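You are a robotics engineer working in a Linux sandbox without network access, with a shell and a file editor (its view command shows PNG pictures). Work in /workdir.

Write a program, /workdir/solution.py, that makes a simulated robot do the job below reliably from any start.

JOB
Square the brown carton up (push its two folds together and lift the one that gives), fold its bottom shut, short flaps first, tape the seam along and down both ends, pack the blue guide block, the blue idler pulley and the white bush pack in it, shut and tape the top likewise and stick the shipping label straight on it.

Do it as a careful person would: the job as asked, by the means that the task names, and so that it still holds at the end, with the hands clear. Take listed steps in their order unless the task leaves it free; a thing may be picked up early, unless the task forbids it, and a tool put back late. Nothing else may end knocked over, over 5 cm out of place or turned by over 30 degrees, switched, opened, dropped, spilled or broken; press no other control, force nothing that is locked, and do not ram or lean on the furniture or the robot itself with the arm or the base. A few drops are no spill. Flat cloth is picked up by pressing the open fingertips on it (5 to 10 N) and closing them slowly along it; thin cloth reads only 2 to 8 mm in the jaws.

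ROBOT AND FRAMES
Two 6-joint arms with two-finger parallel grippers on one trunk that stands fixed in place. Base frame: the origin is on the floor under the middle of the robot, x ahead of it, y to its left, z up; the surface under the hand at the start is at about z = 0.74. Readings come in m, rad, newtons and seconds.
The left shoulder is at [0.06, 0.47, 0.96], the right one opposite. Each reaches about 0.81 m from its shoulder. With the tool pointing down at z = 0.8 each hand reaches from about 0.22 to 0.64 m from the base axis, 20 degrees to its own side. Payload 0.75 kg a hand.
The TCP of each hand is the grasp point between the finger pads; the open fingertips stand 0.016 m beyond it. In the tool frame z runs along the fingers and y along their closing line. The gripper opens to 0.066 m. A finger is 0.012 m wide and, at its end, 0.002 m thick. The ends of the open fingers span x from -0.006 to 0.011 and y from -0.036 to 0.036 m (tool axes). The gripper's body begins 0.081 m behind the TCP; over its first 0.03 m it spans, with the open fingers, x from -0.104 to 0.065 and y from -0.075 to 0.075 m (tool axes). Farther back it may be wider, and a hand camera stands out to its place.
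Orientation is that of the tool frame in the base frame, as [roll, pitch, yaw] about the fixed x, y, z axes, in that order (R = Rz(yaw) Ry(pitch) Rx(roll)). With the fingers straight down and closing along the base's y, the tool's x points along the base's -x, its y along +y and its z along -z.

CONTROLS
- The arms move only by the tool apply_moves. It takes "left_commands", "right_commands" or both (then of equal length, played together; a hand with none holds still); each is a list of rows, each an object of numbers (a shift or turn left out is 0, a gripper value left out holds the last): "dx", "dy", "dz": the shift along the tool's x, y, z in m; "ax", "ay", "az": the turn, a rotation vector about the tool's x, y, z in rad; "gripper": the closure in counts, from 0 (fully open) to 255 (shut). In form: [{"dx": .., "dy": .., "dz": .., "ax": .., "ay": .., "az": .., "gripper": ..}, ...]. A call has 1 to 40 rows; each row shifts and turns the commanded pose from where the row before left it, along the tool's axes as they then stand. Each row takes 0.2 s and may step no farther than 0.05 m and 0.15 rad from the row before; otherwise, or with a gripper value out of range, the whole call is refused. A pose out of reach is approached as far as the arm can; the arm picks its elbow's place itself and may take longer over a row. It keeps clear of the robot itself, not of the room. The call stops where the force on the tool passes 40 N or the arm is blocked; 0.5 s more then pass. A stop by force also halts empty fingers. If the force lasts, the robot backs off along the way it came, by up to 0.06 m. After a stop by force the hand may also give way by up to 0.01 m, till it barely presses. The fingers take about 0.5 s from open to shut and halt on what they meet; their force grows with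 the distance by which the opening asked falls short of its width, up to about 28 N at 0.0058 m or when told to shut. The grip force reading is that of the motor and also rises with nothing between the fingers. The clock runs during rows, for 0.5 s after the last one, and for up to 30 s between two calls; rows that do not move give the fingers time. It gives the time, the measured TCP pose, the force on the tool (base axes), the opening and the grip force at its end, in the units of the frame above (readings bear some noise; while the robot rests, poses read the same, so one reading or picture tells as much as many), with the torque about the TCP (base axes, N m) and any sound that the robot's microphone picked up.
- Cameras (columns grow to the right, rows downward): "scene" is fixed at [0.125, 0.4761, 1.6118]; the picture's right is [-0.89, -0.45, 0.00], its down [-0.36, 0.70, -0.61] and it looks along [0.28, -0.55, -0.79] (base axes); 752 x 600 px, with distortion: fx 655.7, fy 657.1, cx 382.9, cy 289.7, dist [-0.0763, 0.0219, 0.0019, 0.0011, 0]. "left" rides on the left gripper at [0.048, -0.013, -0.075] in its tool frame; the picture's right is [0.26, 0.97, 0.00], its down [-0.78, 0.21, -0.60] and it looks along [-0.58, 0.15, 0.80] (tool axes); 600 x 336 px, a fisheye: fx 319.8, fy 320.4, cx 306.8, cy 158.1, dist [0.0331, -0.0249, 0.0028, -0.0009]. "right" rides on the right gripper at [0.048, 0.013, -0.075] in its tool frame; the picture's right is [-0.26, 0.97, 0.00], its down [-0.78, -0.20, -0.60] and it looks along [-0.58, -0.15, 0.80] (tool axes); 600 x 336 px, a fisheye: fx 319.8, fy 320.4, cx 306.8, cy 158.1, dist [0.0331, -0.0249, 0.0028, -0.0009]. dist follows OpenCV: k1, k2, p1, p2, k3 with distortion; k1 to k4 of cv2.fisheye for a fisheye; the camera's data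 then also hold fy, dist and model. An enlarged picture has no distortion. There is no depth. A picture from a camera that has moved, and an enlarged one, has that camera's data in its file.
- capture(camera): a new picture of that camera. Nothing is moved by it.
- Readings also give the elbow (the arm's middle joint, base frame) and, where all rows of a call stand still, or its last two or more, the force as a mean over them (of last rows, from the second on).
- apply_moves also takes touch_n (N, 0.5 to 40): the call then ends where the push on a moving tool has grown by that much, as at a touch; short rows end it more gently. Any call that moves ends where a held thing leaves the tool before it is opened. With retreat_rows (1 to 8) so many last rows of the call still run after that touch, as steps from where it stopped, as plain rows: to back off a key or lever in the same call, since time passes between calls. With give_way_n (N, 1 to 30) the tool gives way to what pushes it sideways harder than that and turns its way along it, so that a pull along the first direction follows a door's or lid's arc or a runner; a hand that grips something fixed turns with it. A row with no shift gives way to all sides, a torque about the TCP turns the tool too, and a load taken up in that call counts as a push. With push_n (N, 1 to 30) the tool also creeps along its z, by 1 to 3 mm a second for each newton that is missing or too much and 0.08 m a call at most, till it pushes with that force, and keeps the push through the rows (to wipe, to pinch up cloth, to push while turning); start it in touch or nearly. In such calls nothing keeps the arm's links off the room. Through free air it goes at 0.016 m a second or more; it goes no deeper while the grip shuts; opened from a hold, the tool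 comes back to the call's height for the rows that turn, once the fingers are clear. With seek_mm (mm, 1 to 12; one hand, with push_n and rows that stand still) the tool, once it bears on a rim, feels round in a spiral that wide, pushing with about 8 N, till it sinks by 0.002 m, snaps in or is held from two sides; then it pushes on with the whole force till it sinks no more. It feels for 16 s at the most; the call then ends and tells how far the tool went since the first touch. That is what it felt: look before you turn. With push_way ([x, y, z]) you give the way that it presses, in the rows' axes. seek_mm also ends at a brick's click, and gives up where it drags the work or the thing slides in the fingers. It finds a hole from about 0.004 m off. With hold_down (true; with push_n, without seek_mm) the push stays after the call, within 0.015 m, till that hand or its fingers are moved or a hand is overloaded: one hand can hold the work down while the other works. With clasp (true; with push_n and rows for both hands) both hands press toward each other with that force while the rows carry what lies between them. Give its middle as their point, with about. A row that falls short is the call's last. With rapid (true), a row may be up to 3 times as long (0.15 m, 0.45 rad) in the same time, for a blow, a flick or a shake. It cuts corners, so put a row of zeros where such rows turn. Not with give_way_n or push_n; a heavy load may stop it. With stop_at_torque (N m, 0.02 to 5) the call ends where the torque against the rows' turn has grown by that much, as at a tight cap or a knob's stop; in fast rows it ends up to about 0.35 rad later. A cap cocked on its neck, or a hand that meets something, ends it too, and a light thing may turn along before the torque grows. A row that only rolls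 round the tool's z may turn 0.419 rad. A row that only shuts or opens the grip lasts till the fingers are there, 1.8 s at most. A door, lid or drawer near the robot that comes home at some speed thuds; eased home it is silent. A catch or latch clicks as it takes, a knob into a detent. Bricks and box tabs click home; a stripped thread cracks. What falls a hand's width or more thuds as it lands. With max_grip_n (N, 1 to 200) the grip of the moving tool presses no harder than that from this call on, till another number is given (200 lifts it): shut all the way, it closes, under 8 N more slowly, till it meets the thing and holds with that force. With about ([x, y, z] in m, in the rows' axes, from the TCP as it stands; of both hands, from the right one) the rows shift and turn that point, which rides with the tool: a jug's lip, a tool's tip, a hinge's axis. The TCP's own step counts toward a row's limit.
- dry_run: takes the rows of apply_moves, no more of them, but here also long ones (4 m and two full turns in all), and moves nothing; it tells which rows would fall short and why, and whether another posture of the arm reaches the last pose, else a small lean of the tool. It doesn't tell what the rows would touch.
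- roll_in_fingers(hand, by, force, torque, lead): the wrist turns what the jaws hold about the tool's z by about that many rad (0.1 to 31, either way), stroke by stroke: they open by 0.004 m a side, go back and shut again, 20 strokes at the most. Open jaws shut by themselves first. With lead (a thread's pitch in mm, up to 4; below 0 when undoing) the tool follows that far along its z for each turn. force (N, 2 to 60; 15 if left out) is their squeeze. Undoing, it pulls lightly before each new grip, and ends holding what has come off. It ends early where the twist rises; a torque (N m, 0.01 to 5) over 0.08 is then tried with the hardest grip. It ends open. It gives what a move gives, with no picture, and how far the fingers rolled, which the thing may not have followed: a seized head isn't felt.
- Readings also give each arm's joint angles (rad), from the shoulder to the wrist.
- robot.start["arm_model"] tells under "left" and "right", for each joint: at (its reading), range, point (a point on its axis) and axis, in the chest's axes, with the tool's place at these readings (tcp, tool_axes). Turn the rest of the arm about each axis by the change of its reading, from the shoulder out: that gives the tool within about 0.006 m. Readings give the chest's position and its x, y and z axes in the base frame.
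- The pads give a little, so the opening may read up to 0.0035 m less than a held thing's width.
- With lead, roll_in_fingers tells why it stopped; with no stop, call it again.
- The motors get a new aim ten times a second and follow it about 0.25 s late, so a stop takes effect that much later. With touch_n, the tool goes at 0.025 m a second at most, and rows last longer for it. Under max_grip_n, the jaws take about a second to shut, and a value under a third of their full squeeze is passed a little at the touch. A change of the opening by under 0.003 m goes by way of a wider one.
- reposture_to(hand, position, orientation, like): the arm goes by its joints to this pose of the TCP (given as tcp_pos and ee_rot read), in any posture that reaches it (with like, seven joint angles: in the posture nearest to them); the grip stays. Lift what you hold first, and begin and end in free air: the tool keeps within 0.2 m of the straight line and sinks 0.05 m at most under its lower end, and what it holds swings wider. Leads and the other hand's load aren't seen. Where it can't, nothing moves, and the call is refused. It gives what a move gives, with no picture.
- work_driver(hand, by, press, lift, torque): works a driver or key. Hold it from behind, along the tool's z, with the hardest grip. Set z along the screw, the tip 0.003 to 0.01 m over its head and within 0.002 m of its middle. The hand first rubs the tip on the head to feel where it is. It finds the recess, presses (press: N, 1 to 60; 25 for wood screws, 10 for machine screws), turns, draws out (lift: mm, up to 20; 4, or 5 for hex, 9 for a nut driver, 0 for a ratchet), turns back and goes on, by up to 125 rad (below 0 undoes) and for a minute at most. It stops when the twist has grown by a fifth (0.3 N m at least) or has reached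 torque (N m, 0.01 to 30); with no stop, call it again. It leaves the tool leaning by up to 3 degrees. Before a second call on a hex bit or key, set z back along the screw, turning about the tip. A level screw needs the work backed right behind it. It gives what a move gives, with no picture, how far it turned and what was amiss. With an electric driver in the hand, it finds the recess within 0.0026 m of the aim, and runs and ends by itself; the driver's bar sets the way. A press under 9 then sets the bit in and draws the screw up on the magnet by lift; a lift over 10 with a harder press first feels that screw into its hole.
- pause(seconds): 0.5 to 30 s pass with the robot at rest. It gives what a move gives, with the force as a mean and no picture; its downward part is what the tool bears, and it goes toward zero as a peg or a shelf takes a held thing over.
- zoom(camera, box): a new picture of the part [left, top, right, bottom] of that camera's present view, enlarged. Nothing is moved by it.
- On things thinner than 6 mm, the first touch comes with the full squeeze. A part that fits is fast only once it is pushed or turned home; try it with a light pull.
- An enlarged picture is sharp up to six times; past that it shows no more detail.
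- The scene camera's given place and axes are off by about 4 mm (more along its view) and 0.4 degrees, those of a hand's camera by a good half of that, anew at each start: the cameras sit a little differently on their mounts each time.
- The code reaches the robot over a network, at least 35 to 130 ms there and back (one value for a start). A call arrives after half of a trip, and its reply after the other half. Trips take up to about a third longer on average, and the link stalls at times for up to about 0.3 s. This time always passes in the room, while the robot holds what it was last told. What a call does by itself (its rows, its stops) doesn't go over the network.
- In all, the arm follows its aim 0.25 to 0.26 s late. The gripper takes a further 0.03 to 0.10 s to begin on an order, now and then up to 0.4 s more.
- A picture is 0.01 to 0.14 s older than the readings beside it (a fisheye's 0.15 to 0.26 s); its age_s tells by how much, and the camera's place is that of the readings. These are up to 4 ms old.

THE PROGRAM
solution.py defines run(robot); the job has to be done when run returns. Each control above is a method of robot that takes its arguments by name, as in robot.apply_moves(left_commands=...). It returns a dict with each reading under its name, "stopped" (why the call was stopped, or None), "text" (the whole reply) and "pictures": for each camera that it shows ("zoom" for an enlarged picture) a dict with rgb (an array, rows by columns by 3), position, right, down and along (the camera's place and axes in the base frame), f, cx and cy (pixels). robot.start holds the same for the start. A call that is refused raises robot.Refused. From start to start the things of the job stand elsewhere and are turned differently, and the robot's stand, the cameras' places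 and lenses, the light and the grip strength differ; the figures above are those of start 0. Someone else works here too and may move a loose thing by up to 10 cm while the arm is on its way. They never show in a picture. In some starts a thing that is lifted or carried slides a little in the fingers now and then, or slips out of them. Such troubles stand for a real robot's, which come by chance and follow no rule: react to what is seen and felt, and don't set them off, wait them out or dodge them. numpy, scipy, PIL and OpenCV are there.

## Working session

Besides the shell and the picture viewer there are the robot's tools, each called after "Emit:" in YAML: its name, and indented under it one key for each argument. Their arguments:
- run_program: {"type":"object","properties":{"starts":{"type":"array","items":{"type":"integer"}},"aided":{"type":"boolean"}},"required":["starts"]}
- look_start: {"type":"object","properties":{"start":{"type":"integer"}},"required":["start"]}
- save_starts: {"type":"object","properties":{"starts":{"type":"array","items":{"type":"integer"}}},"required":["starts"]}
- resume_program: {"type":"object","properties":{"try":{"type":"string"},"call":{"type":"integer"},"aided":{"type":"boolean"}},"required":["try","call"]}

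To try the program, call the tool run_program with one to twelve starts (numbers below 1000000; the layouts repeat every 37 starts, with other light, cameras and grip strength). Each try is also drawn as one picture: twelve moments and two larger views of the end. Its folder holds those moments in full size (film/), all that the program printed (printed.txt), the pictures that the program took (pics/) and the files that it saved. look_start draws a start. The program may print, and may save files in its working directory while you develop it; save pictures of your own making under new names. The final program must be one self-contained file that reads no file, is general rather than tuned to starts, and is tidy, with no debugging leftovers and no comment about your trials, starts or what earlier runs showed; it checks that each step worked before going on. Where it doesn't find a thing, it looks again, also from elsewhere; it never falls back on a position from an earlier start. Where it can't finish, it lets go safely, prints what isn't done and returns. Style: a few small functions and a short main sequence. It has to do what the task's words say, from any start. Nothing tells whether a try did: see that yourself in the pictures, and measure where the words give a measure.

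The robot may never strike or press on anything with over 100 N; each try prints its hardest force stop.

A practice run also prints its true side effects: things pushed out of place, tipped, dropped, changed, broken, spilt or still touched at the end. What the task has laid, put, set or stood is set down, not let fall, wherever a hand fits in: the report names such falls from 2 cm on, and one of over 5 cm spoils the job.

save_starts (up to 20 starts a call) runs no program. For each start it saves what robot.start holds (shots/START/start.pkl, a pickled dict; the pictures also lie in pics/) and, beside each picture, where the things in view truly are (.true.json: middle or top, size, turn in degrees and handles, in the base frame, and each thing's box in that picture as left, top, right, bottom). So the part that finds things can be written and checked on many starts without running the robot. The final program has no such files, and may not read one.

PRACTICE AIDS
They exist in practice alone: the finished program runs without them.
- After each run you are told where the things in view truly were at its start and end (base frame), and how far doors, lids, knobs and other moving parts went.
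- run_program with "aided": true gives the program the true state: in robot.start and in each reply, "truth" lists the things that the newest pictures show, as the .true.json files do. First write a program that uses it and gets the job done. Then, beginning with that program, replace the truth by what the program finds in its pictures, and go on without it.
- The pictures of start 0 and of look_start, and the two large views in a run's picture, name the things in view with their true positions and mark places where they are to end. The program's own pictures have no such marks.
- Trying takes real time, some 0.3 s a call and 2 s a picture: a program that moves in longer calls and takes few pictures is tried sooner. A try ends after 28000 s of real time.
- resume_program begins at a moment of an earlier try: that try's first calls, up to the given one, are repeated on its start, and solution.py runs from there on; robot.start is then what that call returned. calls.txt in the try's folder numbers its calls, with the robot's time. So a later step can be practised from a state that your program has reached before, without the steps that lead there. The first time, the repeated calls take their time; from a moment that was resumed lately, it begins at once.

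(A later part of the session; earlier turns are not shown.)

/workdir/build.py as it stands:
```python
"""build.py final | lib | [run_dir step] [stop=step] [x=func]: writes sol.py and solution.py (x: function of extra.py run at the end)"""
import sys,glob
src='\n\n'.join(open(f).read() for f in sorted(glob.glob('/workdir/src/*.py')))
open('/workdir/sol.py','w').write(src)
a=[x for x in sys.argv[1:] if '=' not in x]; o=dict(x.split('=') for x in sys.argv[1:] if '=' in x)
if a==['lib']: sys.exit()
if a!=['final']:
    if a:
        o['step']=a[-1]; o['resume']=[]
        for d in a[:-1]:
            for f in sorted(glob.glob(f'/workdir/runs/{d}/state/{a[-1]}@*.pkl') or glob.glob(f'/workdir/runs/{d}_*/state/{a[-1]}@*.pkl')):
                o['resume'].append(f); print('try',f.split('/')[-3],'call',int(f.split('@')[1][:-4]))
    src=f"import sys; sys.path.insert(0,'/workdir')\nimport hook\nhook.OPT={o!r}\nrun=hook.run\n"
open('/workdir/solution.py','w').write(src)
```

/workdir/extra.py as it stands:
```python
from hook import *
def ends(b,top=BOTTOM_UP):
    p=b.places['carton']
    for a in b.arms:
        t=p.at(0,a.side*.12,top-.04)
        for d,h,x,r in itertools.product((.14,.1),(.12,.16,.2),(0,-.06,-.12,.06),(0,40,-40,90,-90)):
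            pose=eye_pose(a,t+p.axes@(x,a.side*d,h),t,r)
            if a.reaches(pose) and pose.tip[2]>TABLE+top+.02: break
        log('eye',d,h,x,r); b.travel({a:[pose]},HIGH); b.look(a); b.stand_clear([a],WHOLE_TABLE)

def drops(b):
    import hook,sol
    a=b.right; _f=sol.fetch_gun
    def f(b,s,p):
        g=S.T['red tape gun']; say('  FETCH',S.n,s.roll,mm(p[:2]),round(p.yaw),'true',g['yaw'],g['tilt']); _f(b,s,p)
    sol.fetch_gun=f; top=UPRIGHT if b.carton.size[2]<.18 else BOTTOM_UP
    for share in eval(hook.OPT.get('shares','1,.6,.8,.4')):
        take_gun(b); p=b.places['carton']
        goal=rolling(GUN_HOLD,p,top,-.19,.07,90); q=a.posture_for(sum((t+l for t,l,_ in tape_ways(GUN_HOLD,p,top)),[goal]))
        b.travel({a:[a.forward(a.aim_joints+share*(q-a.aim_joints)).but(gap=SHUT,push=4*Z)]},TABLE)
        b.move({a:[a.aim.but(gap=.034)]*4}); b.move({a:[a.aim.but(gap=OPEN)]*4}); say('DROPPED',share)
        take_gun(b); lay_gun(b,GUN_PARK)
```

```bash
cd /workdir && python3 build.py && cat src/f_erect.py src/g_flaps.py
```

```text
# ------------------------------------------------------------------ squaring the carton up

LINED_UP = Place(0.37, -0.235, 0)


def sliding(arm, start, goal, spot):
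    """Waypoints that press steep fingertips on a spot of the flat carton and take it to the goal; or None."""
    tips = [start.towards(goal, min(1, 1.6 * share))._replace(yaw=start.towards(goal, share).yaw).at(*spot, 0.011 - 0.002 * arm.side)
            for share in np.linspace(0, 1, 9)]
    tips.append(tips[-1] + 0.012 * unit(tips[-1] - tips[0]))
    for dip, swing in itertools.product((75, 85, 65, 55), (0, 25)):
        way = [Pose(tip, arm.radial(tip, dip, swing), SHUT, -8 * Z, speed=SLOW) for tip in tips]
        way = [way[0].slack(0.06 * Z), way[0].slack(0.02 * Z), way[0].but(push=-3 * Z, speed=CREEP), *way, way[-1].slack(0.06 * Z)]
        if arm.reaches(*way):
            return way
    return None


def slide_flat(bench, start, goal):
    """Slide the flat carton under both hands, or under the right one alone where the left does not reach."""
    spots = [vec(0.11 * cos(angle), 0.17 * sin(angle)) for angle in vec(95, 115, 75, 135, 55) - start.towards(goal, 0.5).yaw]
    plans = [{arm: sliding(arm, start, goal, share * spot) for arm, share in zip(bench.arms, (1, -0.5))} for spot in spots]
    for plan in *plans, {bench.right: sliding(bench.right, start, goal, (0, 0))}:
        if all(plan.values()):
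            bench.travel(plan, TABLE + 0.18)
            bench.move({arm: way[1:3] for arm, way in plan.items()})
            for arm in plan:
                arm.aim = plan[arm][3]
                bench.bear(arm, -Z)
            return bench.move({arm: way[3:] for arm, way in plan.items()})
    raise Failed("the flat carton is out of reach")


def line_up(bench):
    """Bring the flat carton square in front of the robot, with both folds in reach."""
    for _ in range(7):
        place = find_flat(bench, 0.25)
        if place.is_near(LINED_UP, 0.018, 6):
            return place
        slide_flat(bench, place, LINED_UP)
        bench.places[FLAT.name] = LINED_UP
    raise Failed("the flat carton cannot be lined up")


def on_fold(place, angle, ahead=0, down=0, speed=SLOW):
    """The right hand with its upper fingertip in the fold, when the carton is opened by this angle."""
    axes = place.axes @ turn(X, np.interp(angle, (60, 135), (40, -5))) @ pointing(0, 90)
    fold = place.at(0, -SLOT - 2 * HALF_WIDTH * cos(angle), CARD + 2 * HALF_WIDTH * sin(angle))
    return Pose(fold - 0.0075 * axes[:, 1], axes, 0.011, place.axes @ (0, ahead, -down), speed=speed)


def at_fold(place, ahead=0, speed=SLOW):
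    """The left hand with its fingertips on the table against the left fold."""
    axes = place.axes @ turn(X, -41) @ pointing(180, 90)
    return Pose(place.at(0, FOLD + 0.002, 0.001), axes, SHUT, place.axes @ (0, -ahead, -2), speed=speed)


def raise_fold(bench, place):
    """Push the folds together and lift the right one till the walls stand; say whether it gave."""
    left, right = bench.arms
    ends = {left: at_fold(place, 15, CREEP), right: on_fold(place, 2, 15, 2, CREEP)}
    ways = {}
    for arm, end in ends.items():
        beside = end.but(place.axes @ (0, min(0, 0.03 * arm.side), 0), push=-2 * Z)
        ways[arm] = [overhead(arm, beside, 0.1), beside.slack(0.02 * Z, speed=FAST), beside, end.but(push=-2 * Z), end]
    bench.travel({left: ways[left], right: [*ways[right], on_fold(place, 90), on_fold(place, 136)]}, TABLE + 0.15)
    bench.move(ways)
    for stages in ((14, 13, 1), (25, 8, 2), (37, 6, 2), (50, 5, 2)), ((63, 5, 3), (76, 4, 5), (90, 3, 8)):
        bench.move({left: [at_fold(place, ahead) for _, ahead, _ in stages],
                    right: [on_fold(place, *stage) for stage in stages]})
        if norm(left.pose.tip - right.pose.tip) > 2 * FOLD - 0.01:
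            bench.move({arm: way[::-1] for arm, way in ways.items()})
            return False
    return True


def bend_beyond_square(bench, place):
    """Slide the carton clear of the label and fold it over so far that it springs back square."""
    left, right, eased, place = *bench.arms, on_fold(place, 90, 3, 4), place.shifted(0, -0.05)
    bench.move({left: [left.aim.slack(0.02 * Z), at_fold(place, 4).but(0.02 * Z)],
                right: [eased, on_fold(place, 90, 2, 4), on_fold(place, 92, 3, 14)]})
    bench.bear(right, -Z)
    bench.move({left: [left.aim.slack(place.axes @ away, speed=FAST) for away in ((0, 0.05, 0.03), (0, 0.2, 0.15))]})
    bench.move({right: [on_fold(place, *stage) for stage in ((102, 1, 11), (114, 0, 8), (126, 0, 6), (134, 0, 5))]})
    bench.wait(5)
    bench.move({right: [*(on_fold(place, angle) for angle in (124, 112, 100)), on_fold(place, 90).but(0.06 * Z)]})
    bench.places[FLAT.name] = place


def find_tube(bench):
    """Where the lying carton is, and by what angle it is open."""
    def sighting(angle):
        seen, merit = locate(scene, lying_tube(angle), place, 0.15, 20)
        return merit + sum(locate(view, lying_tube(angle), seen, 0, 0)[1] for view in closer if view), seen, angle

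    place = bench.places[FLAT.name]
    bench.stand_clear(place.to_world(lying_tube(90).corners))
    scene, closer = bench.look(), [bench.look_closely(bench.left, place.at(0, HALF_WIDTH, HALF_WIDTH), 0.22, back=0.33)]
    _, bench.places[FLAT.name], angle = max(map(sighting, (2, 20, 40, 60, 75, 83, 90, 97, 105)))
    return bench.places[FLAT.name], angle


def square_up(bench):
    for _ in range(4):
        place = line_up(bench).shifted(0, 0.01)
        if raise_fold(bench, place):
            bend_beyond_square(bench, place)
        place, angle = find_tube(bench)
        if angle > 70:
            return
        if angle > 10:
            slide_flat(bench, place, LINED_UP)
    raise Failed("the carton does not open")


# ------------------------------------------------------------------ carrying the carton

STATION = Place(0.387, -0.16, 39)


class Clasp(NamedTuple):
    """Both hands on the end walls: the open left one rolls the carton, the shut right one is its pivot."""
    place: Place
    height: float
    roll: float = 60
    lean: float = 40

    def towards(self, goal, share):
        return Clasp(self.place.towards(goal.place, share), *((1 - share) * vec(*self[1:]) + share * vec(*goal[1:])))

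    def hands(self, squeeze=0, raised=0.0, apart=0.0, speed=SLOW):
        along, axes = self.place.axes @ Y, self.place.axes @ turn(Y, self.roll) @ pointing(-90, self.lean)
        middle, half = self.place.at(z=self.height + raised), (HALF_LENGTH + 0.006 + apart) * along
        return (Pose(middle + half, axes, 0.06, -squeeze * along, speed=speed),
                Pose(middle - half, pointing(80 + self.place.yaw / 2, 30), SHUT, squeeze * along, speed=speed))


def carry(bench, start, goal, squeeze=14):
    """Clasp the carton, lift it as high as its roll needs and set it down again; say whether it was held."""
    def plan(*stages):
        return dict(zip(bench.arms, zip(*stages)))

    def held(*stages):
        bench.move(plan(*stages))
        return norm(bench.left.pose.tip - bench.right.pose.tip) > 2 * HALF_LENGTH

    level = 0.19 if start.roll != goal.roll else start.height + 0.012
    way = [start.towards(goal, share)._replace(height=level).hands(squeeze, speed=0.1) for share in np.linspace(0, 1, 9)]
    there = [start.hands(0, 0.13, 0.05), start.hands(0, 0.015, 0.025, FAST), start.hands(), start.hands(squeeze)]
    bench.travel(plan(*there, *way, goal.hands()), max(HIGH, bench.headroom))
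    end = goal if held(*there) else start
    carried = end is goal and held(*way) and held(goal.hands(squeeze, -0.005))
    bench.move(plan(end.hands(), end.hands(), end.hands(0, 0.015, 0.025), end.hands(0, 0.15, 0.05, FAST)))
    bench.places[FLAT.name] = end.place
    return carried


def stand_on_end(bench):
    tube = bench.places[FLAT.name]
    for _ in range(3):
        if carry(bench, Clasp(tube.shifted(0, HALF_WIDTH), HALF_WIDTH, -90, 2 - tube.yaw), Clasp(STATION, FLAT_SIDE, 0, 35), 9):
            return
        tube, _ = find_tube(bench)
    raise Failed("the carton cannot be stood on end")
# ------------------------------------------------------------------ the flaps

BOTTOM_UP, UPRIGHT = WALL + FLAP + 0.001, WALL + CARD
FLAPS_UP, SHORT_IN, FAR_IN, LONG_IN, FLAPS_DOWN = (0, 0, 0), (90, 0, 0), (90, 52, 0), (90, 52, 52), (90, 90, 90)
LONG_ARC = (0, 0, 0), (10, 6, 0), (25, 7.5, 2), (38, 7, 4), (51, 5.5, 6), (64, 3.5, 7), (77, 1.5, 8), (90, 0, 9)
LONG_FOLD = [-20], [-15], *LONG_ARC, [90], [70], [45]


def on_short_flap(arm, place, top, angle, force=0):
    """A shut hand on the short flap at its end of the carton, when that is folded in by an angle."""
    flap = place.axes @ turn(X, arm.side * angle)
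    tip = place.at(0, arm.side * (HALF_LENGTH + 0.002), top - CARD) + flap @ (0, 0.005 * arm.side, 0.055)
    axes = pointing(place.yaw - 90 * arm.side, np.interp(angle, (90, 145), (62, 76)) - 4 * arm.side)
    return Pose(tip, axes, SHUT, flap @ (0, -arm.side * force, 0), speed=SLOW)


def on_long_flap(arm, place, top, angle, inwards=0, down=0, radius=None):
    """The left hand on the far long flap or the right hand on the near one, folded in by an angle."""
    flap = place.axes @ turn(Y, -arm.side * angle)
    tip = place.at(arm.side * HALF_WIDTH, 0, top) + flap @ (0.005 * arm.side, 0, radius or np.interp(angle, (40, 90), (0.068, 0.055)))
    axes = arm.radial(place.at(), 49 - 5 * arm.side, -8 - 8 * arm.side)
    return Pose(tip, axes, SHUT, place.axes @ (-arm.side * inwards, 0, -down), speed=SLOW)


def between_short_flaps(arm, place, top, depth, inwards=0, down=0):
    """The open hand this deep in the gap between the short flaps, where it wedges both of them down."""
    tip = place.at(-0.034, 0, top - depth)
    swing = np.copysign(10, place.yaw - bearing(tip - arm.shoulder))
    return Pose(tip, arm.radial(tip, 90, swing, 180), OPEN, place.axes @ (inwards, 0, -down), speed=SLOW)


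def fold_pair(bench, ways, top, seconds):
    """Fold flaps in, hold them while the creases set and let them rise in three last stages; say whether they gave."""
    ways = {arm: within_reach(arm, way) for arm, way in ways.items()}
    bench.perform({arm: [overhead(arm, way[0], 0.06), *way[:-5]] for arm, way in ways.items()}, TABLE + top + 0.11)
    gave = all(norm(arm.pose.tip - way[-6].tip) < 0.024 for arm, way in ways.items())
    if gave:
        bench.move({arm: way[-5:-3] for arm, way in ways.items()})
        bench.wait(seconds)
    ways = {arm: way[-3:] if gave else way[-6::-1] for arm, way in ways.items()}
    bench.move({arm: [*way, overhead(arm, way[-1], 0.08)] for arm, way in ways.items()})
    return gave


def fold_short(bench, top):
    place = measured(bench, bench.right, placed(bench, STATION, top, FLAPS_UP, SHORT_IN))
    stages = [[-20], [0], *([angle, 5] for angle in range(13, 144, 13)), [115], [90], [70]]
    return fold_pair(bench, {arm: [on_short_flap(arm, place, top, *stage) for stage in stages] for arm in bench.arms}, top, 25)


def fold_far(bench, top):
    """The left hand folds the far flap while the right one keeps the short flaps down and out of its way."""
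    left, right, place = *bench.arms, placed(bench, STATION, top, SHORT_IN, FAR_IN)
    keeping = [[-0.06], [-0.02], *((0.028, inwards, 4) for _, inwards, _ in LONG_ARC[:-2]), [-0.02], *[[-0.06]] * 4]
    return fold_pair(bench, {left: [on_long_flap(left, place.shifted(0, 0.035), top, *stage) for stage in LONG_FOLD],
                             right: [between_short_flaps(right, place, top, *stage) for stage in keeping]}, top, 4)


def fold_near(bench, top):
    """The right hand folds the near flap while the left one backs the opposite wall up."""
    left, right, place = *bench.arms, placed(bench, STATION, top, FAR_IN, LONG_IN)
    beside = [[-20], (-70, 0, 0, 0.02), (0, 0, 0, -0.008)]
    backing = [*beside, *((0, inwards, 0, -0.008) for _, inwards, _ in LONG_ARC[1:]), *beside[::-1]]
    return fold_pair(bench, {arm: [on_long_flap(arm, place, top, *stage) for stage in stages]
                             for arm, stages in ((left, backing), (right, LONG_FOLD))}, top, 4)


def find_box(bench, top, *states):
    """Where the standing carton is, with its flaps in whichever of the states fits best."""
    bench.carton, place = bench.find([standing_box(top, *state) for state in states], 0.15, 30)
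    return place


def placed(bench, goal, top, *states):
    """The carton's place, after it has been moved to the goal if it stood off it."""
    for _ in range(4):
        place = find_box(bench, top, *states)
        if place.is_near(goal, 0.022, 4.7):
            return place
        carry(bench, Clasp(place, top - 0.03), Clasp(goal, top - 0.03))
    raise Failed("the carton does not stay within reach")


def measured(bench, arm, place):
    """The open carton's place as seen from right above it, for work in which the hand barely fits in."""
    view = bench.look_closely(arm, place.at(z=bench.carton.size[2]), 0.24)
    return (identify(view, [bench.carton], place, 0.02, 5) or (None, place))[1]


def close_flaps(bench, top):
    for fold in fold_short, fold_far, fold_near:
        if not any(fold(bench, top) for _ in range(4)):
            raise Failed("the flaps jam")
```

Emit:
run_program:
  starts: [17,18,19,20,21,23]
  aided: true

```text
start 17: the program ran to its end; ended at 604 s after 254 calls; force stops 0; side effects: none; picture: runs/101_start17/film.png
truly, at the start (base frame, m): brown carton middle [0.442, -0.159, 0.742], turned -92.0 degrees; blue guide block middle [0.423, 0.096, 0.754], turned 134.0 degrees; brown carton inside top [0.397, -0.158, 0.828], turned -92.0 degrees; blue idler pulley middle [0.29, 0.136, 0.753], turned -84.0 degrees; white bush pack middle [0.458, 0.234, 0.755], turned -33.0 degrees; shipping label middle [0.587, 0.093, 0.815], turned -121.0 degrees; brown carton left bottom flap middle [0.353, -0.122, 0.749], turned to 0.0 degrees (shut 90.0, open 0.0); brown carton front bottom flap middle [0.348, -0.157, 0.742], turned to 0.0 degrees (shut 90.0, open 0.0); brown carton left wall middle [0.443,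 -0.124, 0.749], turned to 2.0 degrees (shut 90.0, open 0.0); brown carton back bottom flap middle [0.343, -0.326, 0.752], turned to 0.0 degrees (shut 90.0, open 0.0); brown carton back wall middle [0.437, -0.329, 0.752], turned to 178.0 degrees (shut 90.0, open 0.0); brown carton left top flap middle [0.533, -0.127, 0.749], turned to 0.0 degrees (shut 90.0, open 0.0); brown carton front top flap middle [0.536, -0.162, 0.742], turned to 0.0 degrees (shut 90.0, open 0.0); brown carton back top flap middle [0.53, -0.332, 0.752], turned to 0.0 degrees (shut 90.0, open 0.0)
truly, at the end (base frame, m): brown carton middle [0.274, -0.279, 0.876], turned -40.0 degrees; blue guide block middle [0.547, 0.305, 0.754], turned -179.0 degrees; brown carton inside top [0.33, -0.213, 0.921], turned -40.0 degrees; blue idler pulley middle [0.29, 0.225, 0.753], turned 161.0 degrees; white bush pack middle [0.458, 0.234, 0.755], turned -33.0 degrees; shipping label middle [0.587, 0.093, 0.815], turned -121.0 degrees; brown carton front bottom flap middle [0.291, -0.259, 0.961], turned to 38.1 degrees (shut 90.0, open 0.0); brown carton back bottom flap middle [0.385, -0.159, 0.969], turned to 13.4 degrees (shut 90.0, open 0.0); brown carton left bottom flap middle [0.272, -0.165, 0.922], turned to 91.2 degrees (shut 90.0, open 0.0); brown carton right bottom flap middle [0.394, -0.265, 0.92], turned to 93.9 degrees (shut 90.0, open 0.0); brown carton back wall middle [0.391, -0.151, 0.876], turned to 92.3 degrees (shut 90.0, open 0.0); brown carton left wall middle [0.24, -0.136, 0.876], turned to 87.7 degrees (shut 90.0, open 0.0); brown carton right wall middle [0.425, -0.294, 0.876], turned to 87.7 degrees (shut 90.0, open 0.0); brown carton front top flap middle [0.274, -0.278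, 0.783], turned to 1.3 degrees (shut 90.0, open 0.0); brown carton back top flap middle [0.391, -0.151, 0.783], turned to 0.6 degrees (shut 90.0, open 0.0); brown carton left top flap middle [0.24, -0.136, 0.787], turned to -0.0 degrees (shut 90.0, open 0.0)
truly, parts that move: brown carton left bottom flap turns from 90 (shut) to 0 (open) degrees: 0 at the start, 0 to 150.2 on the way, 91.2 at the end; brown carton front bottom flap turns from 90 (shut) to 0 (open) degrees: 0 at the start, 0 to 77.7 on the way, 38.1 at the end; brown carton left wall turns from 90 (shut) to 0 (open) degrees: 2 at the start, 2 to 135 on the way, 87.7 at the end; brown carton back bottom flap turns from 90 (shut) to 0 (open) degrees: 0 at the start, 0 to 28.8 on the way, 13.4 at the end; brown carton back wall turns from 90 (shut) to 0 (open) degrees: 178 at the start, 45 to 178 on the way, 92.3 at the end; brown carton left top flap turns from 90 (shut) to 0 (open) degrees: 0 at the start, 0 to 0 on the way, -0 at the end; brown carton front top flap turns from 90 (shut) to 0 (open) degrees: 0 at the start, 0 to 14.3 on the way, 1.3 at the end; brown carton back top flap turns from 90 (shut) to 0 (open) degrees: 0 at the start, -4.7 to 2.4 on the way, 0.6 at the end
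FAILED step 5 call 254 604s: the flaps jam C 333,-215,876 y50 up-90 p0 w88 bb13 fb38 ft1 lb91 rb93

start 18: the program ran to its end; ended at 1026 s after 391 calls; force stops 0; side effects: none; picture: runs/101_start18/film.png
truly, at the start (base frame, m): brown carton middle [0.432, -0.145, 0.742], turned -83.0 degrees; blue guide block middle [0.393, 0.131, 0.754], turned -91.0 degrees; brown carton inside top [0.388, -0.151, 0.828], turned -83.0 degrees; blue idler pulley middle [0.296, 0.038, 0.753], turned 131.0 degrees; white bush pack middle [0.413, 0.258, 0.755], turned 106.0 degrees; shipping label middle [0.565, 0.106, 0.815], turned -102.0 degrees; brown carton left bottom flap middle [0.339, -0.121, 0.749], turned to 0.0 degrees (shut 90.0, open 0.0); brown carton front bottom flap middle [0.339, -0.156, 0.742], turned to 0.0 degrees (shut 90.0, open 0.0); brown carton left wall middle [0.428, -0.111, 0.749], turned to 2.0 degrees (shut 90.0, open 0.0); brown carton back bottom flap middle [0.359, -0.325, 0.752], turned to 0.0 degrees (shut 90.0, open 0.0); brown carton left top flap middle [0.517, -0.1, 0.749], turned to 0.0 degrees (shut 90.0, open 0.0); brown carton back wall middle [0.452, -0.314, 0.752], turned to 178.0 degrees (shut 90.0, open 0.0); brown carton front top flap middle [0.525, -0.134, 0.742], turned to 0.0 degrees (shut 90.0, open 0.0); brown carton right bottom flap middle [0.367, -0.36, 0.745], turned to -0.0 degrees (shut 90.0, open 0.0); brown carton right wall middle [0.456, -0.349, 0.745], turned to 2.0 degrees (shut 90.0, open 0.0); label feeder middle [0.59, 0.101, 0.777], turned -102.0 degrees
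truly, at the end (base frame, m): brown carton middle [0.481, -0.225, 0.928], turned 23.0 degrees; blue guide block middle [0.556, 0.262, 0.754], turned -180.0 degrees; blue idler pulley middle [0.296, 0.225, 0.753], turned 136.0 degrees; white bush pack middle [0.413, 0.258, 0.755], turned 106.0 degrees; shipping label middle [0.565, 0.106, 0.815], turned -102.0 degrees; brown carton front bottom flap middle [0.449, -0.151, 0.906], turned to 53.7 degrees (shut 90.0, open 0.0); brown carton front top flap middle [0.518, -0.31, 0.912], turned to 1.3 degrees (shut 90.0, open 0.0); brown carton left bottom flap middle [0.388, -0.2, 0.852], turned to 89.5 degrees (shut 90.0, open 0.0); brown carton right bottom flap middle [0.533, -0.14, 0.848], turned to 93.3 degrees (shut 90.0, open 0.0); brown carton left wall middle [0.367, -0.259, 0.843], turned to 87.8 degrees (shut 90.0, open 0.0); brown carton left top flap middle [0.401, -0.341, 0.828], turned to -0.4 degrees (shut 90.0, open 0.0); brown carton right wall middle [0.59, -0.163, 0.842], turned to 87.8 degrees (shut 90.0, open 0.0); brown carton back bottom flap middle [0.439, -0.113, 0.754], turned to -25.4 degrees (shut 90.0, open 0.0); brown carton right top flap middle [0.625, -0.245, 0.828], turned to 0.9 degrees (shut 90.0, open 0.0); brown carton back wall middle [0.476, -0.197, 0.757], turned to 92.2 degrees (shut 90.0, open 0.0); red tape gun middle [0.485, -0.621, 0.769], turned 0.0 degrees
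truly, parts that move: brown carton left bottom flap turns from 90 (shut) to 0 (open) degrees: 0 at the start, 0 to 149.6 on the way, 89.5 at the end; brown carton front bottom flap turns from 90 (shut) to 0 (open) degrees: 0 at the start, 0 to 90.9 on the way, 53.7 at the end; brown carton left wall turns from 90 (shut) to 0 (open) degrees: 2 at the start, 2 to 135 on the way, 87.8 at the end; brown carton back bottom flap turns from 90 (shut) to 0 (open) degrees: 0 at the start, -72.1 to 56.6 on the way, -25.4 at the end; brown carton left top flap turns from 90 (shut) to 0 (open) degrees: 0 at the start, -2.3 to 0 on the way, -0.4 at the end; brown carton back wall turns from 90 (shut) to 0 (open) degrees: 178 at the start, 45 to 178 on the way, 92.2 at the end; brown carton front top flap turns from 90 (shut) to 0 (open) degrees: 0 at the start, -4.5 to 11.6 on the way, 1.3 at the end; brown carton right bottom flap turns from 90 (shut) to 0 (open) degrees: -0 at the start, -0 to 155.8 on the way, 93.3 at the end
  ! call 249 follows<roll_tape stopped in row 14 (right hand): the arm was blocked; the commanded pose is now the measured one {}
FAILED step 6 call 391 1026s: the carton does not stay within reach C 479,-211,843 y113 up-171 p0 w88 bb-25 fb53 ft1 lb89 rb93

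start 19: the program ran to its end; ended at 123 s after 79 calls; force stops 0; side effects: none; picture: runs/101_start19/film.png
truly, at the start (base frame, m): brown carton middle [0.449, -0.067, 0.742], turned -87.0 degrees; blue guide block middle [0.45, 0.16, 0.754], turned -152.0 degrees; brown carton inside top [0.404, -0.07, 0.828], turned -87.0 degrees; blue idler pulley middle [0.389, 0.301, 0.753], turned 26.0 degrees; white bush pack middle [0.511, 0.335, 0.755], turned -12.0 degrees; shipping label middle [0.591, 0.191, 0.815], turned -96.0 degrees; label feeder middle [0.617, 0.188, 0.777], turned -96.0 degrees; brown carton left bottom flap middle [0.357, -0.037, 0.749], turned to 0.0 degrees (shut 90.0, open 0.0); brown carton front bottom flap middle [0.355, -0.072, 0.742], turned to 0.0 degrees (shut 90.0, open 0.0); brown carton left wall middle [0.447, -0.032, 0.749], turned to 2.0 degrees (shut 90.0, open 0.0); brown carton back bottom flap middle [0.364, -0.242, 0.752], turned to 0.0 degrees (shut 90.0, open 0.0); brown carton right bottom flap middle [0.369, -0.277, 0.745], turned to -0.0 degrees (shut 90.0, open 0.0); brown carton back wall middle [0.457, -0.237, 0.752], turned to 178.0 degrees (shut 90.0, open 0.0); brown carton left top flap middle [0.537, -0.028, 0.749], turned to 0.0 degrees (shut 90.0, open 0.0); brown carton front top flap middle [0.543, -0.063, 0.742], turned to 0.0 degrees (shut 90.0, open 0.0); brown carton back top flap middle [0.551, -0.232, 0.752], turned to 0.0 degrees (shut 90.0, open 0.0)
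truly, at the end (base frame, m): brown carton middle [0.449, -0.067, 0.742], turned -87.0 degrees; blue guide block middle [0.506, 0.13, 0.754], turned -158.0 degrees; brown carton inside top [0.404, -0.07, 0.828], turned -87.0 degrees; blue idler pulley middle [0.389, 0.301, 0.753], turned 26.0 degrees; white bush pack middle [0.511, 0.335, 0.755], turned -12.0 degrees; shipping label middle [0.591, 0.191, 0.815], turned -96.0 degrees; red tape gun middle [0.505, -0.497, 0.769], turned -2.0 degrees; brown carton right bottom flap middle [0.369, -0.277, 0.745], turned to -0.0 degrees (shut 90.0, open 0.0); brown carton back bottom flap middle [0.364, -0.242, 0.752], turned to 0.0 degrees (shut 90.0, open 0.0); brown carton back wall middle [0.457, -0.237, 0.752], turned to 178.0 degrees (shut 90.0, open 0.0)
truly, parts that move: brown carton left bottom flap turns from 90 (shut) to 0 (open) degrees: 0 at the start, 0 to 0 on the way, 0 at the end; brown carton front bottom flap turns from 90 (shut) to 0 (open) degrees: 0 at the start, 0 to 0 on the way, 0 at the end; brown carton left wall turns from 90 (shut) to 0 (open) degrees: 2 at the start, 2 to 2 on the way, 2 at the end; brown carton back bottom flap turns from 90 (shut) to 0 (open) degrees: 0 at the start, 0 to 0 on the way, 0 at the end; brown carton right bottom flap turns from 90 (shut) to 0 (open) degrees: -0 at the start, -0 to -0 on the way, -0 at the end; brown carton back wall turns from 90 (shut) to 0 (open) degrees: 178 at the start, 178 to 178 on the way, 178 at the end; brown carton left top flap turns from 90 (shut) to 0 (open) degrees: 0 at the start, 0 to 0 on the way, 0 at the end; brown carton front top flap turns from 90 (shut) to 0 (open) degrees: 0 at the start, 0 to 0 on the way, 0 at the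 end
FAILED step 2 call 79 123s: the left hand cannot work at [0.523 0.11  0.753] C 453,-152,747 y3 up0 p-0 w2

start 20: the program ran to its end; ended at 607 s after 249 calls; force stops 0; side effects: none; picture: runs/101_start20/film.png
truly, at the start (base frame, m): brown carton middle [0.382, -0.138, 0.742], turned -76.0 degrees; blue guide block middle [0.436, 0.115, 0.754], turned 141.0 degrees; brown carton inside top [0.339, -0.149, 0.828], turned -76.0 degrees; blue idler pulley middle [0.315, 0.044, 0.753], turned -171.0 degrees; white bush pack middle [0.304, 0.262, 0.755], turned -17.0 degrees; shipping label middle [0.61, 0.032, 0.815], turned -91.0 degrees; brown carton back wall middle [0.422, -0.303, 0.752], turned to 178.0 degrees (shut 90.0, open 0.0); brown carton right wall middle [0.43, -0.338, 0.745], turned to 2.0 degrees (shut 90.0, open 0.0); brown carton back bottom flap middle [0.331, -0.325, 0.752], turned to 0.0 degrees (shut 90.0, open 0.0); brown carton back top flap middle [0.513, -0.281, 0.752], turned to 0.0 degrees (shut 90.0, open 0.0); brown carton right bottom flap middle [0.343, -0.358, 0.745], turned to -0.0 degrees (shut 90.0, open 0.0); brown carton right top flap middle [0.517, -0.316, 0.745], turned to -0.0 degrees (shut 90.0, open 0.0); brown carton left wall middle [0.374, -0.104, 0.749], turned to 2.0 degrees (shut 90.0, open 0.0); brown carton front bottom flap middle [0.291, -0.16, 0.742], turned to 0.0 degrees (shut 90.0, open 0.0); brown carton front top flap middle [0.473, -0.116, 0.742], turned to 0.0 degrees (shut 90.0, open 0.0); brown carton left bottom flap middle [0.286, -0.125, 0.749], turned to 0.0 degrees (shut 90.0, open 0.0)
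truly, at the end (base frame, m): brown carton middle [0.308, -0.256, 0.876], turned -38.0 degrees; blue guide block middle [0.42, 0.224, 0.754], turned 90.0 degrees; brown carton inside top [0.361, -0.187, 0.921], turned -38.0 degrees; blue idler pulley middle [0.543, 0.221, 0.753], turned -103.0 degrees; white bush pack middle [0.304, 0.262, 0.755], turned -17.0 degrees; shipping label middle [0.61, 0.032, 0.815], turned -91.0 degrees; brown carton front bottom flap middle [0.325, -0.233, 0.96], turned to 41.2 degrees (shut 90.0, open 0.0); brown carton back bottom flap middle [0.412, -0.129, 0.969], turned to 13.9 degrees (shut 90.0, open 0.0); brown carton left bottom flap middle [0.3, -0.141, 0.922], turned to 91.7 degrees (shut 90.0, open 0.0); brown carton back wall middle [0.418, -0.121, 0.876], turned to 91.7 degrees (shut 90.0, open 0.0); brown carton right bottom flap middle [0.426, -0.235, 0.92], turned to 94.9 degrees (shut 90.0, open 0.0); brown carton left wall middle [0.266, -0.114, 0.876], turned to 88.3 degrees (shut 90.0, open 0.0); brown carton right wall middle [0.46, -0.263, 0.876], turned to 88.3 degrees (shut 90.0, open 0.0); brown carton back top flap middle [0.417, -0.122, 0.783], turned to 1.0 degrees (shut 90.0, open 0.0); brown carton front top flap middle [0.309, -0.255, 0.783], turned to 1.4 degrees (shut 90.0, open 0.0); brown carton left top flap middle [0.266, -0.114, 0.787], turned to -0.0 degrees (shut 90.0, open 0.0)
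truly, parts that move: brown carton back wall turns from 90 (shut) to 0 (open) degrees: 178 at the start, 45 to 178 on the way, 91.7 at the end; brown carton right wall turns from 90 (shut) to 0 (open) degrees: 2 at the start, 2 to 135 on the way, 88.3 at the end; brown carton back bottom flap turns from 90 (shut) to 0 (open) degrees: 0 at the start, 0 to 29 on the way, 13.9 at the end; brown carton back top flap turns from 90 (shut) to 0 (open) degrees: 0 at the start, -8.2 to 2.6 on the way, 1 at the end; brown carton right bottom flap turns from 90 (shut) to 0 (open) degrees: -0 at the start, -0 to 156.5 on the way, 94.9 at the end; brown carton right top flap turns from 90 (shut) to 0 (open) degrees: -0 at the start, -0 to -0 on the way, -0 at the end; brown carton left wall turns from 90 (shut) to 0 (open) degrees: 2 at the start, 2 to 135 on the way, 88.3 at the end; brown carton front bottom flap turns from 90 (shut) to 0 (open) degrees: 0 at the start, 0 to 76.9 on the way, 41.2 at the end
FAILED step 5 call 249 607s: the flaps jam C 363,-188,876 y52 up-90 p0 w88 bb13 bt1 fb41 ft1 lb91 rb94

start 21: the program ran to its end; ended at 672 s after 281 calls; force stops 0; side effects: none; picture: runs/101_start21/film.png
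truly, at the start (base frame, m): blue guide block middle [0.441, -0.026, 0.754], turned -108.0 degrees; brown carton inside top [0.382, -0.213, 0.828], turned -90.0 degrees; blue idler pulley middle [0.354, 0.114, 0.753], turned 34.0 degrees; white bush pack middle [0.472, 0.133, 0.755], turned 81.0 degrees; shipping label middle [0.587, 0.147, 0.815], turned -104.0 degrees; brown carton back wall middle [0.427, -0.383, 0.752], turned to 178.0 degrees (shut 90.0, open 0.0); brown carton back bottom flap middle [0.333, -0.383, 0.752], turned to 0.0 degrees (shut 90.0, open 0.0); brown carton left wall middle [0.427, -0.178, 0.749], turned to 2.0 degrees (shut 90.0, open 0.0); brown carton right wall middle [0.427, -0.418, 0.745], turned to 2.0 degrees (shut 90.0, open 0.0); brown carton front bottom flap middle [0.333, -0.213, 0.742], turned to 0.0 degrees (shut 90.0, open 0.0); brown carton back top flap middle [0.52, -0.383, 0.752], turned to 0.0 degrees (shut 90.0, open 0.0); brown carton left bottom flap middle [0.337, -0.178, 0.749], turned to 0.0 degrees (shut 90.0, open 0.0); brown carton right bottom flap middle [0.337, -0.418, 0.745], turned to -0.0 degrees (shut 90.0, open 0.0); brown carton front top flap middle [0.521, -0.213, 0.742], turned to 0.0 degrees (shut 90.0, open 0.0); brown carton left top flap middle [0.517, -0.178, 0.749], turned to 0.0 degrees (shut 90.0, open 0.0); brown carton right top flap middle [0.517, -0.418, 0.745], turned to -0.0 degrees (shut 90.0, open 0.0)
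truly, at the end (base frame, m): brown carton middle [0.307, -0.262, 0.876], turned -37.0 degrees; blue guide block middle [0.523, 0.322, 0.754], turned -179.0 degrees; brown carton inside top [0.359, -0.193, 0.921], turned -37.0 degrees; blue idler pulley middle [0.345, 0.318, 0.753], turned 65.0 degrees; white bush pack middle [0.422, 0.224, 0.755], turned 1.0 degrees; shipping label middle [0.587, 0.147, 0.815], turned -104.0 degrees; brown carton front bottom flap middle [0.323, -0.241, 0.961], turned to 37.6 degrees (shut 90.0, open 0.0); brown carton back bottom flap middle [0.411, -0.135, 0.969], turned to 13.0 degrees (shut 90.0, open 0.0); brown carton left bottom flap middle [0.298, -0.149, 0.922], turned to 91.5 degrees (shut 90.0, open 0.0); brown carton back wall middle [0.417, -0.127, 0.876], turned to 92.3 degrees (shut 90.0, open 0.0); brown carton right bottom flap middle [0.426, -0.241, 0.919], turned to 95.8 degrees (shut 90.0, open 0.0); brown carton left wall middle [0.265, -0.122, 0.876], turned to 87.7 degrees (shut 90.0, open 0.0); brown carton right wall middle [0.46, -0.268, 0.876], turned to 87.7 degrees (shut 90.0, open 0.0); brown carton back top flap middle [0.416, -0.128, 0.783], turned to 0.8 degrees (shut 90.0, open 0.0); brown carton front top flap middle [0.308, -0.262, 0.783], turned to 1.2 degrees (shut 90.0, open 0.0); brown carton left top flap middle [0.265, -0.122, 0.787], turned to -0.0 degrees (shut 90.0, open 0.0)
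truly, parts that move: brown carton back wall turns from 90 (shut) to 0 (open) degrees: 178 at the start, 45 to 178 on the way, 92.3 at the end; brown carton back bottom flap turns from 90 (shut) to 0 (open) degrees: 0 at the start, 0 to 27.9 on the way, 13 at the end; brown carton left wall turns from 90 (shut) to 0 (open) degrees: 2 at the start, 2 to 135 on the way, 87.7 at the end; brown carton right wall turns from 90 (shut) to 0 (open) degrees: 2 at the start, 2 to 135 on the way, 87.7 at the end; brown carton front bottom flap turns from 90 (shut) to 0 (open) degrees: 0 at the start, 0 to 77.5 on the way, 37.6 at the end; brown carton back top flap turns from 90 (shut) to 0 (open) degrees: 0 at the start, -10.1 to 2.5 on the way, 0.8 at the end; brown carton left bottom flap turns from 90 (shut) to 0 (open) degrees: 0 at the start, 0 to 150.6 on the way, 91.5 at the end; brown carton right bottom flap turns from 90 (shut) to 0 (open) degrees: -0 at the start, -0 to 157.8 on the way, 95.8 at the end
FAILED step 5 call 281 672s: the flaps jam C 362,-195,876 y53 up-90 p0 w88 bb13 fb37 ft1 lb91 rb95

start 23: the program ran to its end; ended at 883 s after 356 calls; force stops 0; side effects: none; picture: runs/101_start23/film.png
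truly, at the start (base frame, m): brown carton middle [0.42, -0.115, 0.742], turned -90.0 degrees; blue guide block middle [0.313, 0.138, 0.754], turned 2.0 degrees; brown carton inside top [0.375, -0.115, 0.828], turned -90.0 degrees; blue idler pulley middle [0.474, 0.243, 0.753], turned 91.0 degrees; white bush pack middle [0.432, 0.102, 0.755], turned 138.0 degrees; shipping label middle [0.535, 0.12, 0.815], turned -90.0 degrees; brown carton left bottom flap middle [0.33, -0.08, 0.749], turned to 0.0 degrees (shut 90.0, open 0.0); brown carton front bottom flap middle [0.326, -0.115, 0.742], turned to 0.0 degrees (shut 90.0, open 0.0); brown carton left wall middle [0.42, -0.08, 0.749], turned to 2.0 degrees (shut 90.0, open 0.0); brown carton back bottom flap middle [0.326, -0.285, 0.752], turned to 0.0 degrees (shut 90.0, open 0.0); brown carton back wall middle [0.42, -0.285, 0.752], turned to 178.0 degrees (shut 90.0, open 0.0); brown carton right bottom flap middle [0.33, -0.32, 0.745], turned to -0.0 degrees (shut 90.0, open 0.0); brown carton left top flap middle [0.51, -0.08, 0.749], turned to 0.0 degrees (shut 90.0, open 0.0); brown carton front top flap middle [0.514, -0.115, 0.742], turned to 0.0 degrees (shut 90.0, open 0.0); label feeder middle [0.561, 0.12, 0.777], turned -90.0 degrees; brown carton right wall middle [0.42, -0.32, 0.745], turned to 2.0 degrees (shut 90.0, open 0.0)
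truly, at the end (base frame, m): brown carton middle [0.336, -0.204, 0.876], turned -51.0 degrees; blue guide block middle [0.325, 0.223, 0.754], turned -91.0 degrees; brown carton inside top [0.404, -0.149, 0.921], turned -51.0 degrees; blue idler pulley middle [0.474, 0.243, 0.753], turned 91.0 degrees; white bush pack middle [0.558, 0.29, 0.755], turned 90.0 degrees; shipping label middle [0.535, 0.12, 0.815], turned -90.0 degrees; brown carton front bottom flap middle [0.363, -0.182, 0.953], turned to 53.7 degrees (shut 90.0, open 0.0); brown carton right bottom flap middle [0.456, -0.211, 0.919], turned to 95.0 degrees (shut 90.0, open 0.0); brown carton right wall middle [0.482, -0.246, 0.876], turned to 88.1 degrees (shut 90.0, open 0.0); brown carton front top flap middle [0.336, -0.204, 0.783], turned to -0.5 degrees (shut 90.0, open 0.0); brown carton right top flap middle [0.482, -0.245, 0.787], turned to 1.5 degrees (shut 90.0, open 0.0); brown carton left bottom flap middle [0.355, -0.091, 0.922], turned to 91.5 degrees (shut 90.0, open 0.0); brown carton left wall middle [0.329, -0.056, 0.876], turned to 88.1 degrees (shut 90.0, open 0.0); red tape gun middle [0.629, -0.549, 0.767], turned 162.0 degrees; brown carton back bottom flap middle [0.495, -0.082, 0.961], turned to -38.2 degrees (shut 90.0, open 0.0); label feeder middle [0.561, 0.12, 0.777], turned -90.0 degrees
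truly, parts that move: brown carton left bottom flap turns from 90 (shut) to 0 (open) degrees: 0 at the start, 0 to 150.2 on the way, 91.5 at the end; brown carton front bottom flap turns from 90 (shut) to 0 (open) degrees: 0 at the start, 0 to 90.6 on the way, 53.7 at the end; brown carton left wall turns from 90 (shut) to 0 (open) degrees: 2 at the start, 2 to 135 on the way, 88.1 at the end; brown carton back bottom flap turns from 90 (shut) to 0 (open) degrees: 0 at the start, -68.6 to 23.5 on the way, -38.2 at the end; brown carton back wall turns from 90 (shut) to 0 (open) degrees: 178 at the start, 45 to 178 on the way, 91.9 at the end; brown carton right bottom flap turns from 90 (shut) to 0 (open) degrees: -0 at the start, -0 to 155.8 on the way, 95 at the end; brown carton left top flap turns from 90 (shut) to 0 (open) degrees: 0 at the start, 0 to 0 on the way, 0 at the end; brown carton front top flap turns from 90 (shut) to 0 (open) degrees: 0 at the start, -1.6 to 10.1 on the way, -0.5 at the end
  ! call 312 run_tape<tape_seam stopped in row 1 (right hand): the held thing left the tool; the commanded pose is now the measured one {}
FAILED step 6 call 356 883s: the tape gun is not to be seen C 405,-151,876 y39 up-90 p-0 w88 bb-38 fb53 lb91 rb95 rt1
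```

```bash
cd /workdir && grep -n "fold_far\|fold_near" runs/101_start18/log.txt | head -12 | cut -c1-250; cat src/d_goods.py
```

```text
217:[195] 427s fold_pair<fold_far | l 445,-59,1044 e -2,0,-5 f -5,4,-1 o0 | r 356,-178,1045 e 2,-0,-2 f -2,-2,-2 o66 || C 381,-156,876 y39 up-90 p0 w89 lb91 rb95
218:[196] 432s fold_pair<fold_far | l 391,-103,945 e 7,7,-13 f 5,4,5 o0 | r 355,-179,894 e 0,-1,-5 f -2,-1,7 o65 || C 347,-185,876 y45 up-89 p-0 w88 bb5 fb8 ft11 lb104 rb104
219:[197] 434s fold_pair<fold_far | l 380,-113,942 e -3,-3,10 f 0,2,24 o0 | r 356,-178,985 e 2,-0,-2 f -0,0,-2 o66 || C 337,-197,876 y46 up-90 p-0 w88 bb4 bt-6 fb1 ft5 lb91 rb95
220:[199] 441s fold_pair<fold_far | l 391,-105,1049 e -1,-2,-9 f -3,4,-3 o0 | r 356,-178,1064 e 2,0,-3 f -3,-4,-2 o66 || C 338,-194,876 y47 up-90 p0 w88 bb1 bt-1 fb1 ft1 lb91 rb95
234:[211] 481s fold_pair<fold_near | l 473,-85,1043 e -2,-0,-6 f -5,5,-2 o0 | r 308,-236,1051 e 1,-0,2 f 3,2,2 o0 || C 393,-156,876 y45 up-90 p0 w88 bb1 fb1 ft1 lb91 rb95
235:[212] 486s fold_pair<fold_near | l 455,-109,940 e -3,-9,21 f 3,-0,14 o0 | r 363,-176,956 e -4,5,-3 f -1,1,6 o0 || C 390,-165,876 y48 up-90 p-0 w88 bb16 bt-6 fb66 ft4 lb91 rb95
236:[213] 487s fold_pair<fold_near | l 457,-107,939 e -1,-7,20 f 4,-4,16 o0 | r 366,-175,931 e -3,5,-1 f -1,1,14 o0 || C 389,-166,876 y48 up-90 p-0 w88 bb15 bt-7 fb90 ft4 lb91 rb95
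237:[215] 495s fold_pair<fold_near | l 478,-86,1058 e 3,-1,-11 f -1,0,-2 o0 | r 359,-185,1057 e -1,2,-1 f -0,0,-2 o0 || C 394,-161,876 y48 up-90 p0 w88 bb4 bt-2 fb51 lb91 rb95
# ------------------------------------------------------------------ the goods

FEEDER = cuboid((-0.057, 0.087), (-0.06, 0.06), (0, LABEL_HEIGHT + 0.003))
WORK_ZONE = cuboid((0.1, 0.53), (-0.7, 0.17), (TABLE - 0.1, TABLE + 0.1))
GRIP_HEIGHT = 0.008


def survey(bench):
    """Find the things of the job and the edges of the table."""
    for thing in (LABEL, *GOODS):
        bench.places[thing.name] = Place(0.42, 0.15, 0)
        bench.find([thing], 0.4, 90)
    bench.places[GUN.name] = Place(0.45, -0.55, 0)
    _, bench.gun_home = bench.find([GUN], 0.4, 180)
    bench.stand_clear(WHOLE_TABLE)
    grid = level_grid(vec(0.5, 0.2, TABLE), 80, 0.005)
    bare = cv2.medianBlur(bench.look().sample("table", grid), 5) > 0.5
    bench.table_front = grid[0, bare.sum(axis=0) > 20, 0].min()
    bench.table_left = grid[bare.sum(axis=1) > 20, 0, 1].max()


def hand_points(gap):
    """Points on the outside of the hand, from between its fingertips."""
    fingers = [(x * (0.006 + 0.36 * up), side * (gap / 2 + thickness), -up) for up in np.arange(0, 0.08, 0.007)
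               for thickness in (0.1 * up, 0.003 + 0.43 * up) for x in (-1, 0, 1) for side in (-1, 1)]
    return np.vstack([fingers, HAND_BODY])


def obstacles(bench, thing):
    """The solids that the hand has to keep off when it handles this thing."""
    others = [LABEL._replace(solids=[FEEDER]), bench.carton, *GOODS]
    return [bench.places[other.name].to_world(other.corners) for other in others if other.name != thing.name]


def grips(thing):
    """Ways to hold the thing across its width, in its own frame, each with how far it is from plain and central."""
    length, width, _ = thing.size
    play = 0.6 * (length - width)
    for yaw, offset, lean in itertools.product(range(0, 360, 180 if play > 0.005 else 20), {0, play, -play}, (0, 25, -25)):
        grip = Pose(vec(offset, 0, GRIP_HEIGHT), pointing(yaw, 90 + lean), min(OPEN, width + 0.016))
        yield grip, abs(offset) / 20 + abs(lean) / 20000


def gripping(place, grip, cant=0):
    """Where the hand is when it holds a thing at the place by this grip; a canted hand reaches farther."""
    return Pose(place.to_world(grip.tip + 0.012 * abs(sin(cant)) * Z), place.axes @ turn(X, cant) @ grip.axes, grip.gap)


def best_grasp(bench, thing, place):
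    """The reachable pose with most room for the hand, and the grip that it gives."""
    arm, solids, options = bench.left, obstacles(bench, thing), []
    for (grip, oddness), cant in itertools.product(grips(thing), (0, 12, -12, 24, -24)):
        pose = gripping(place, grip, cant)
        joints = arm.posture_for([pose.backed(0.06), pose, pose.but(0.04 * Z + 0.005 * unit(pose.tip - arm.shoulder))])
        if joints is not None:
            room, strain = clearance(pose.to_world(hand_points(pose.gap)), solids), abs(joints[5]) + 4 * abs(cant)
            options.append((min(room, 0.004) + min(room, 0.02) / 50 - oddness - strain / 20000, pose, grip))
    if not options:
        raise Failed(f"the {thing.name} is out of reach")
    return max(options, key=lambda option: option[0])[1:]


def within_reach(arm, poses, *then, most=64):
    """The poses, leant away from the shoulder as far as the arm's reach demands."""
    across = turn(Z, bearing(poses[0].tip - arm.shoulder)) @ Y
    options = ([pose.but(axes=turn(across, -lean) @ pose.axes) for pose in poses] for lean in range(0, most + 1, 4))
    return next((leant for leant in options if arm.reaches(*leant, *then)), poses)


def overhead(arm, pose, height):
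    return within_reach(arm, [pose.slack(height * Z, speed=FAST)], pose)[0]


def find_good(bench, thing):
    return bench.find(SHAPES[thing.name], 0.4, 90)


def hover_and_look(bench, thing):
    """Find the thing and look at it once more from above; give its shape and place."""
    arm = bench.left
    for _ in range(4):
        shape, place = find_good(bench, thing)
        grasp, _ = best_grasp(bench, shape, place)
        bench.travel({arm: [overhead(arm, grasp.but(0.05 * grasp.axes[:, 0], gap=OPEN), bench.headroom - TABLE), grasp]}, bench.headroom)
        sighting = identify(bench.look(arm), SHAPES[thing.name], place, 0.03, 90)
        if sighting:
            return sighting
    return find_good(bench, thing)


def holds(bench):
    return bench.load is not None and abs(bench.left.gap - bench.load[0].size[1] + 0.002) < 0.007


def pick(bench, thing):
    """Lift the thing with the left hand, and note its shape and the grip as the load."""
    arm = bench.left
    for _ in range(6):
        shape, place = hover_and_look(bench, thing)
        grasp, grip = best_grasp(bench, shape, place)
        bench.perform({arm: [overhead(arm, grasp.backed(0.05), 0.08), grasp.backed(0.035 + shape.roll / 3000)]}, bench.headroom)
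        if bench.settle(arm):
            bench.move({arm: [grasp.but(speed=SLOW)]})
        if arm.pose.tip[2] < grasp.tip[2] + 0.009:
            shut, out = grasp.but(gap=SHUT), 0.033 * Z + 0.025 * unit(place.at() - bench.places[LABEL.name].at())
            bench.move({arm: [*[shut] * 4, shut.but(out * Z, speed=SLOW), *within_reach(arm, [shut.but(out), shut.but(out + 0.09 * Z)])]})
            bench.load = shape, grip.but(gap=SHUT)
            if holds(bench):
                return
            bench.load = None
            if arm.gap > 0.01:
                bench.move({arm: [shut.but(out * Z), shut.but(0.005 * Z, speed=SLOW), grasp.but(0.005 * Z, gap=OPEN)]})
        bench.move({arm: [overhead(arm, grasp.but(gap=OPEN), 0.12)]})
    raise Failed(f"the {thing.name} cannot be picked up")


def free_spot(bench, shape, grip):
    """A place beside the work zone with room for the thing, and the hand's pose there: canted, to lay a tipped thing flat."""
    def merit(place, pose):
        corners = place.to_world(np.vstack([shape.corners, shape.corners + (0, -0.05 * (pose.axes.T @ place.axes)[2, 1], 0)]))
        margin = min(corners[:, 0].min() - bench.table_front, bench.table_left - corners[:, 1].max(),
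                     clearance(corners, [WORK_ZONE]) + 0.01)
        if margin < 0.012 or not bench.left.reaches(pose.backed(0.04), pose, pose.but(0.12 * Z)):
            return -1
        room = clearance(np.vstack([corners, pose.to_world(hand)]), solids)
        return min(room, 0.03) + min(margin, 0.03) / 3 - place.y / 100

    solids, hand = obstacles(bench, shape), hand_points(OPEN)
    places = [Place(*spot) for spot in cuboid(np.arange(0.3, 0.57, 0.02), np.arange(0.2, 0.5, 0.02), (0, 90, 180, 270))]
    options = [(place, gripping(place, grip, cant)) for place in places for cant in ((44, -44) if shape.roll else [0])]
    return max(options, key=lambda option: merit(*option))


def set_aside(bench):
    """Put the load of the left hand down where there is room."""
    arm, (place, down) = bench.left, free_spot(bench, *bench.load)
    down, away = down.but(0.002 * Z), down.backed(0.04, gap=OPEN, speed=SLOW)
    bench.travel({arm: [down.but(0.12 * Z), down]}, bench.headroom)
    if holds(bench):
        bench.move({arm: [down.but(0.04 * Z), down.but(push=-2 * Z, speed=SLOW)]})
        bench.move({arm: [arm.aim.slack(gap=OPEN)] * 2 + [away, overhead(arm, away, 0.09)]})
    bench.places[bench.load[0].name], bench.load = place, None


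def in_the_way(bench, thing):
    return clearance(bench.places[thing.name].to_world(thing.corners), [WORK_ZONE]) < -0.01


def clear_goods(bench):
    """Move the goods away from where the carton is worked on."""
    for _ in range(9):
        pending = [thing for thing in GOODS if in_the_way(bench, thing)]
        if not pending:
            return
        pick(bench, max(pending, key=lambda thing: bench.places[thing.name].y))
        set_aside(bench)
        for thing in GOODS:
            find_good(bench, thing)
    raise Failed("the goods cannot be moved out of the way")
```

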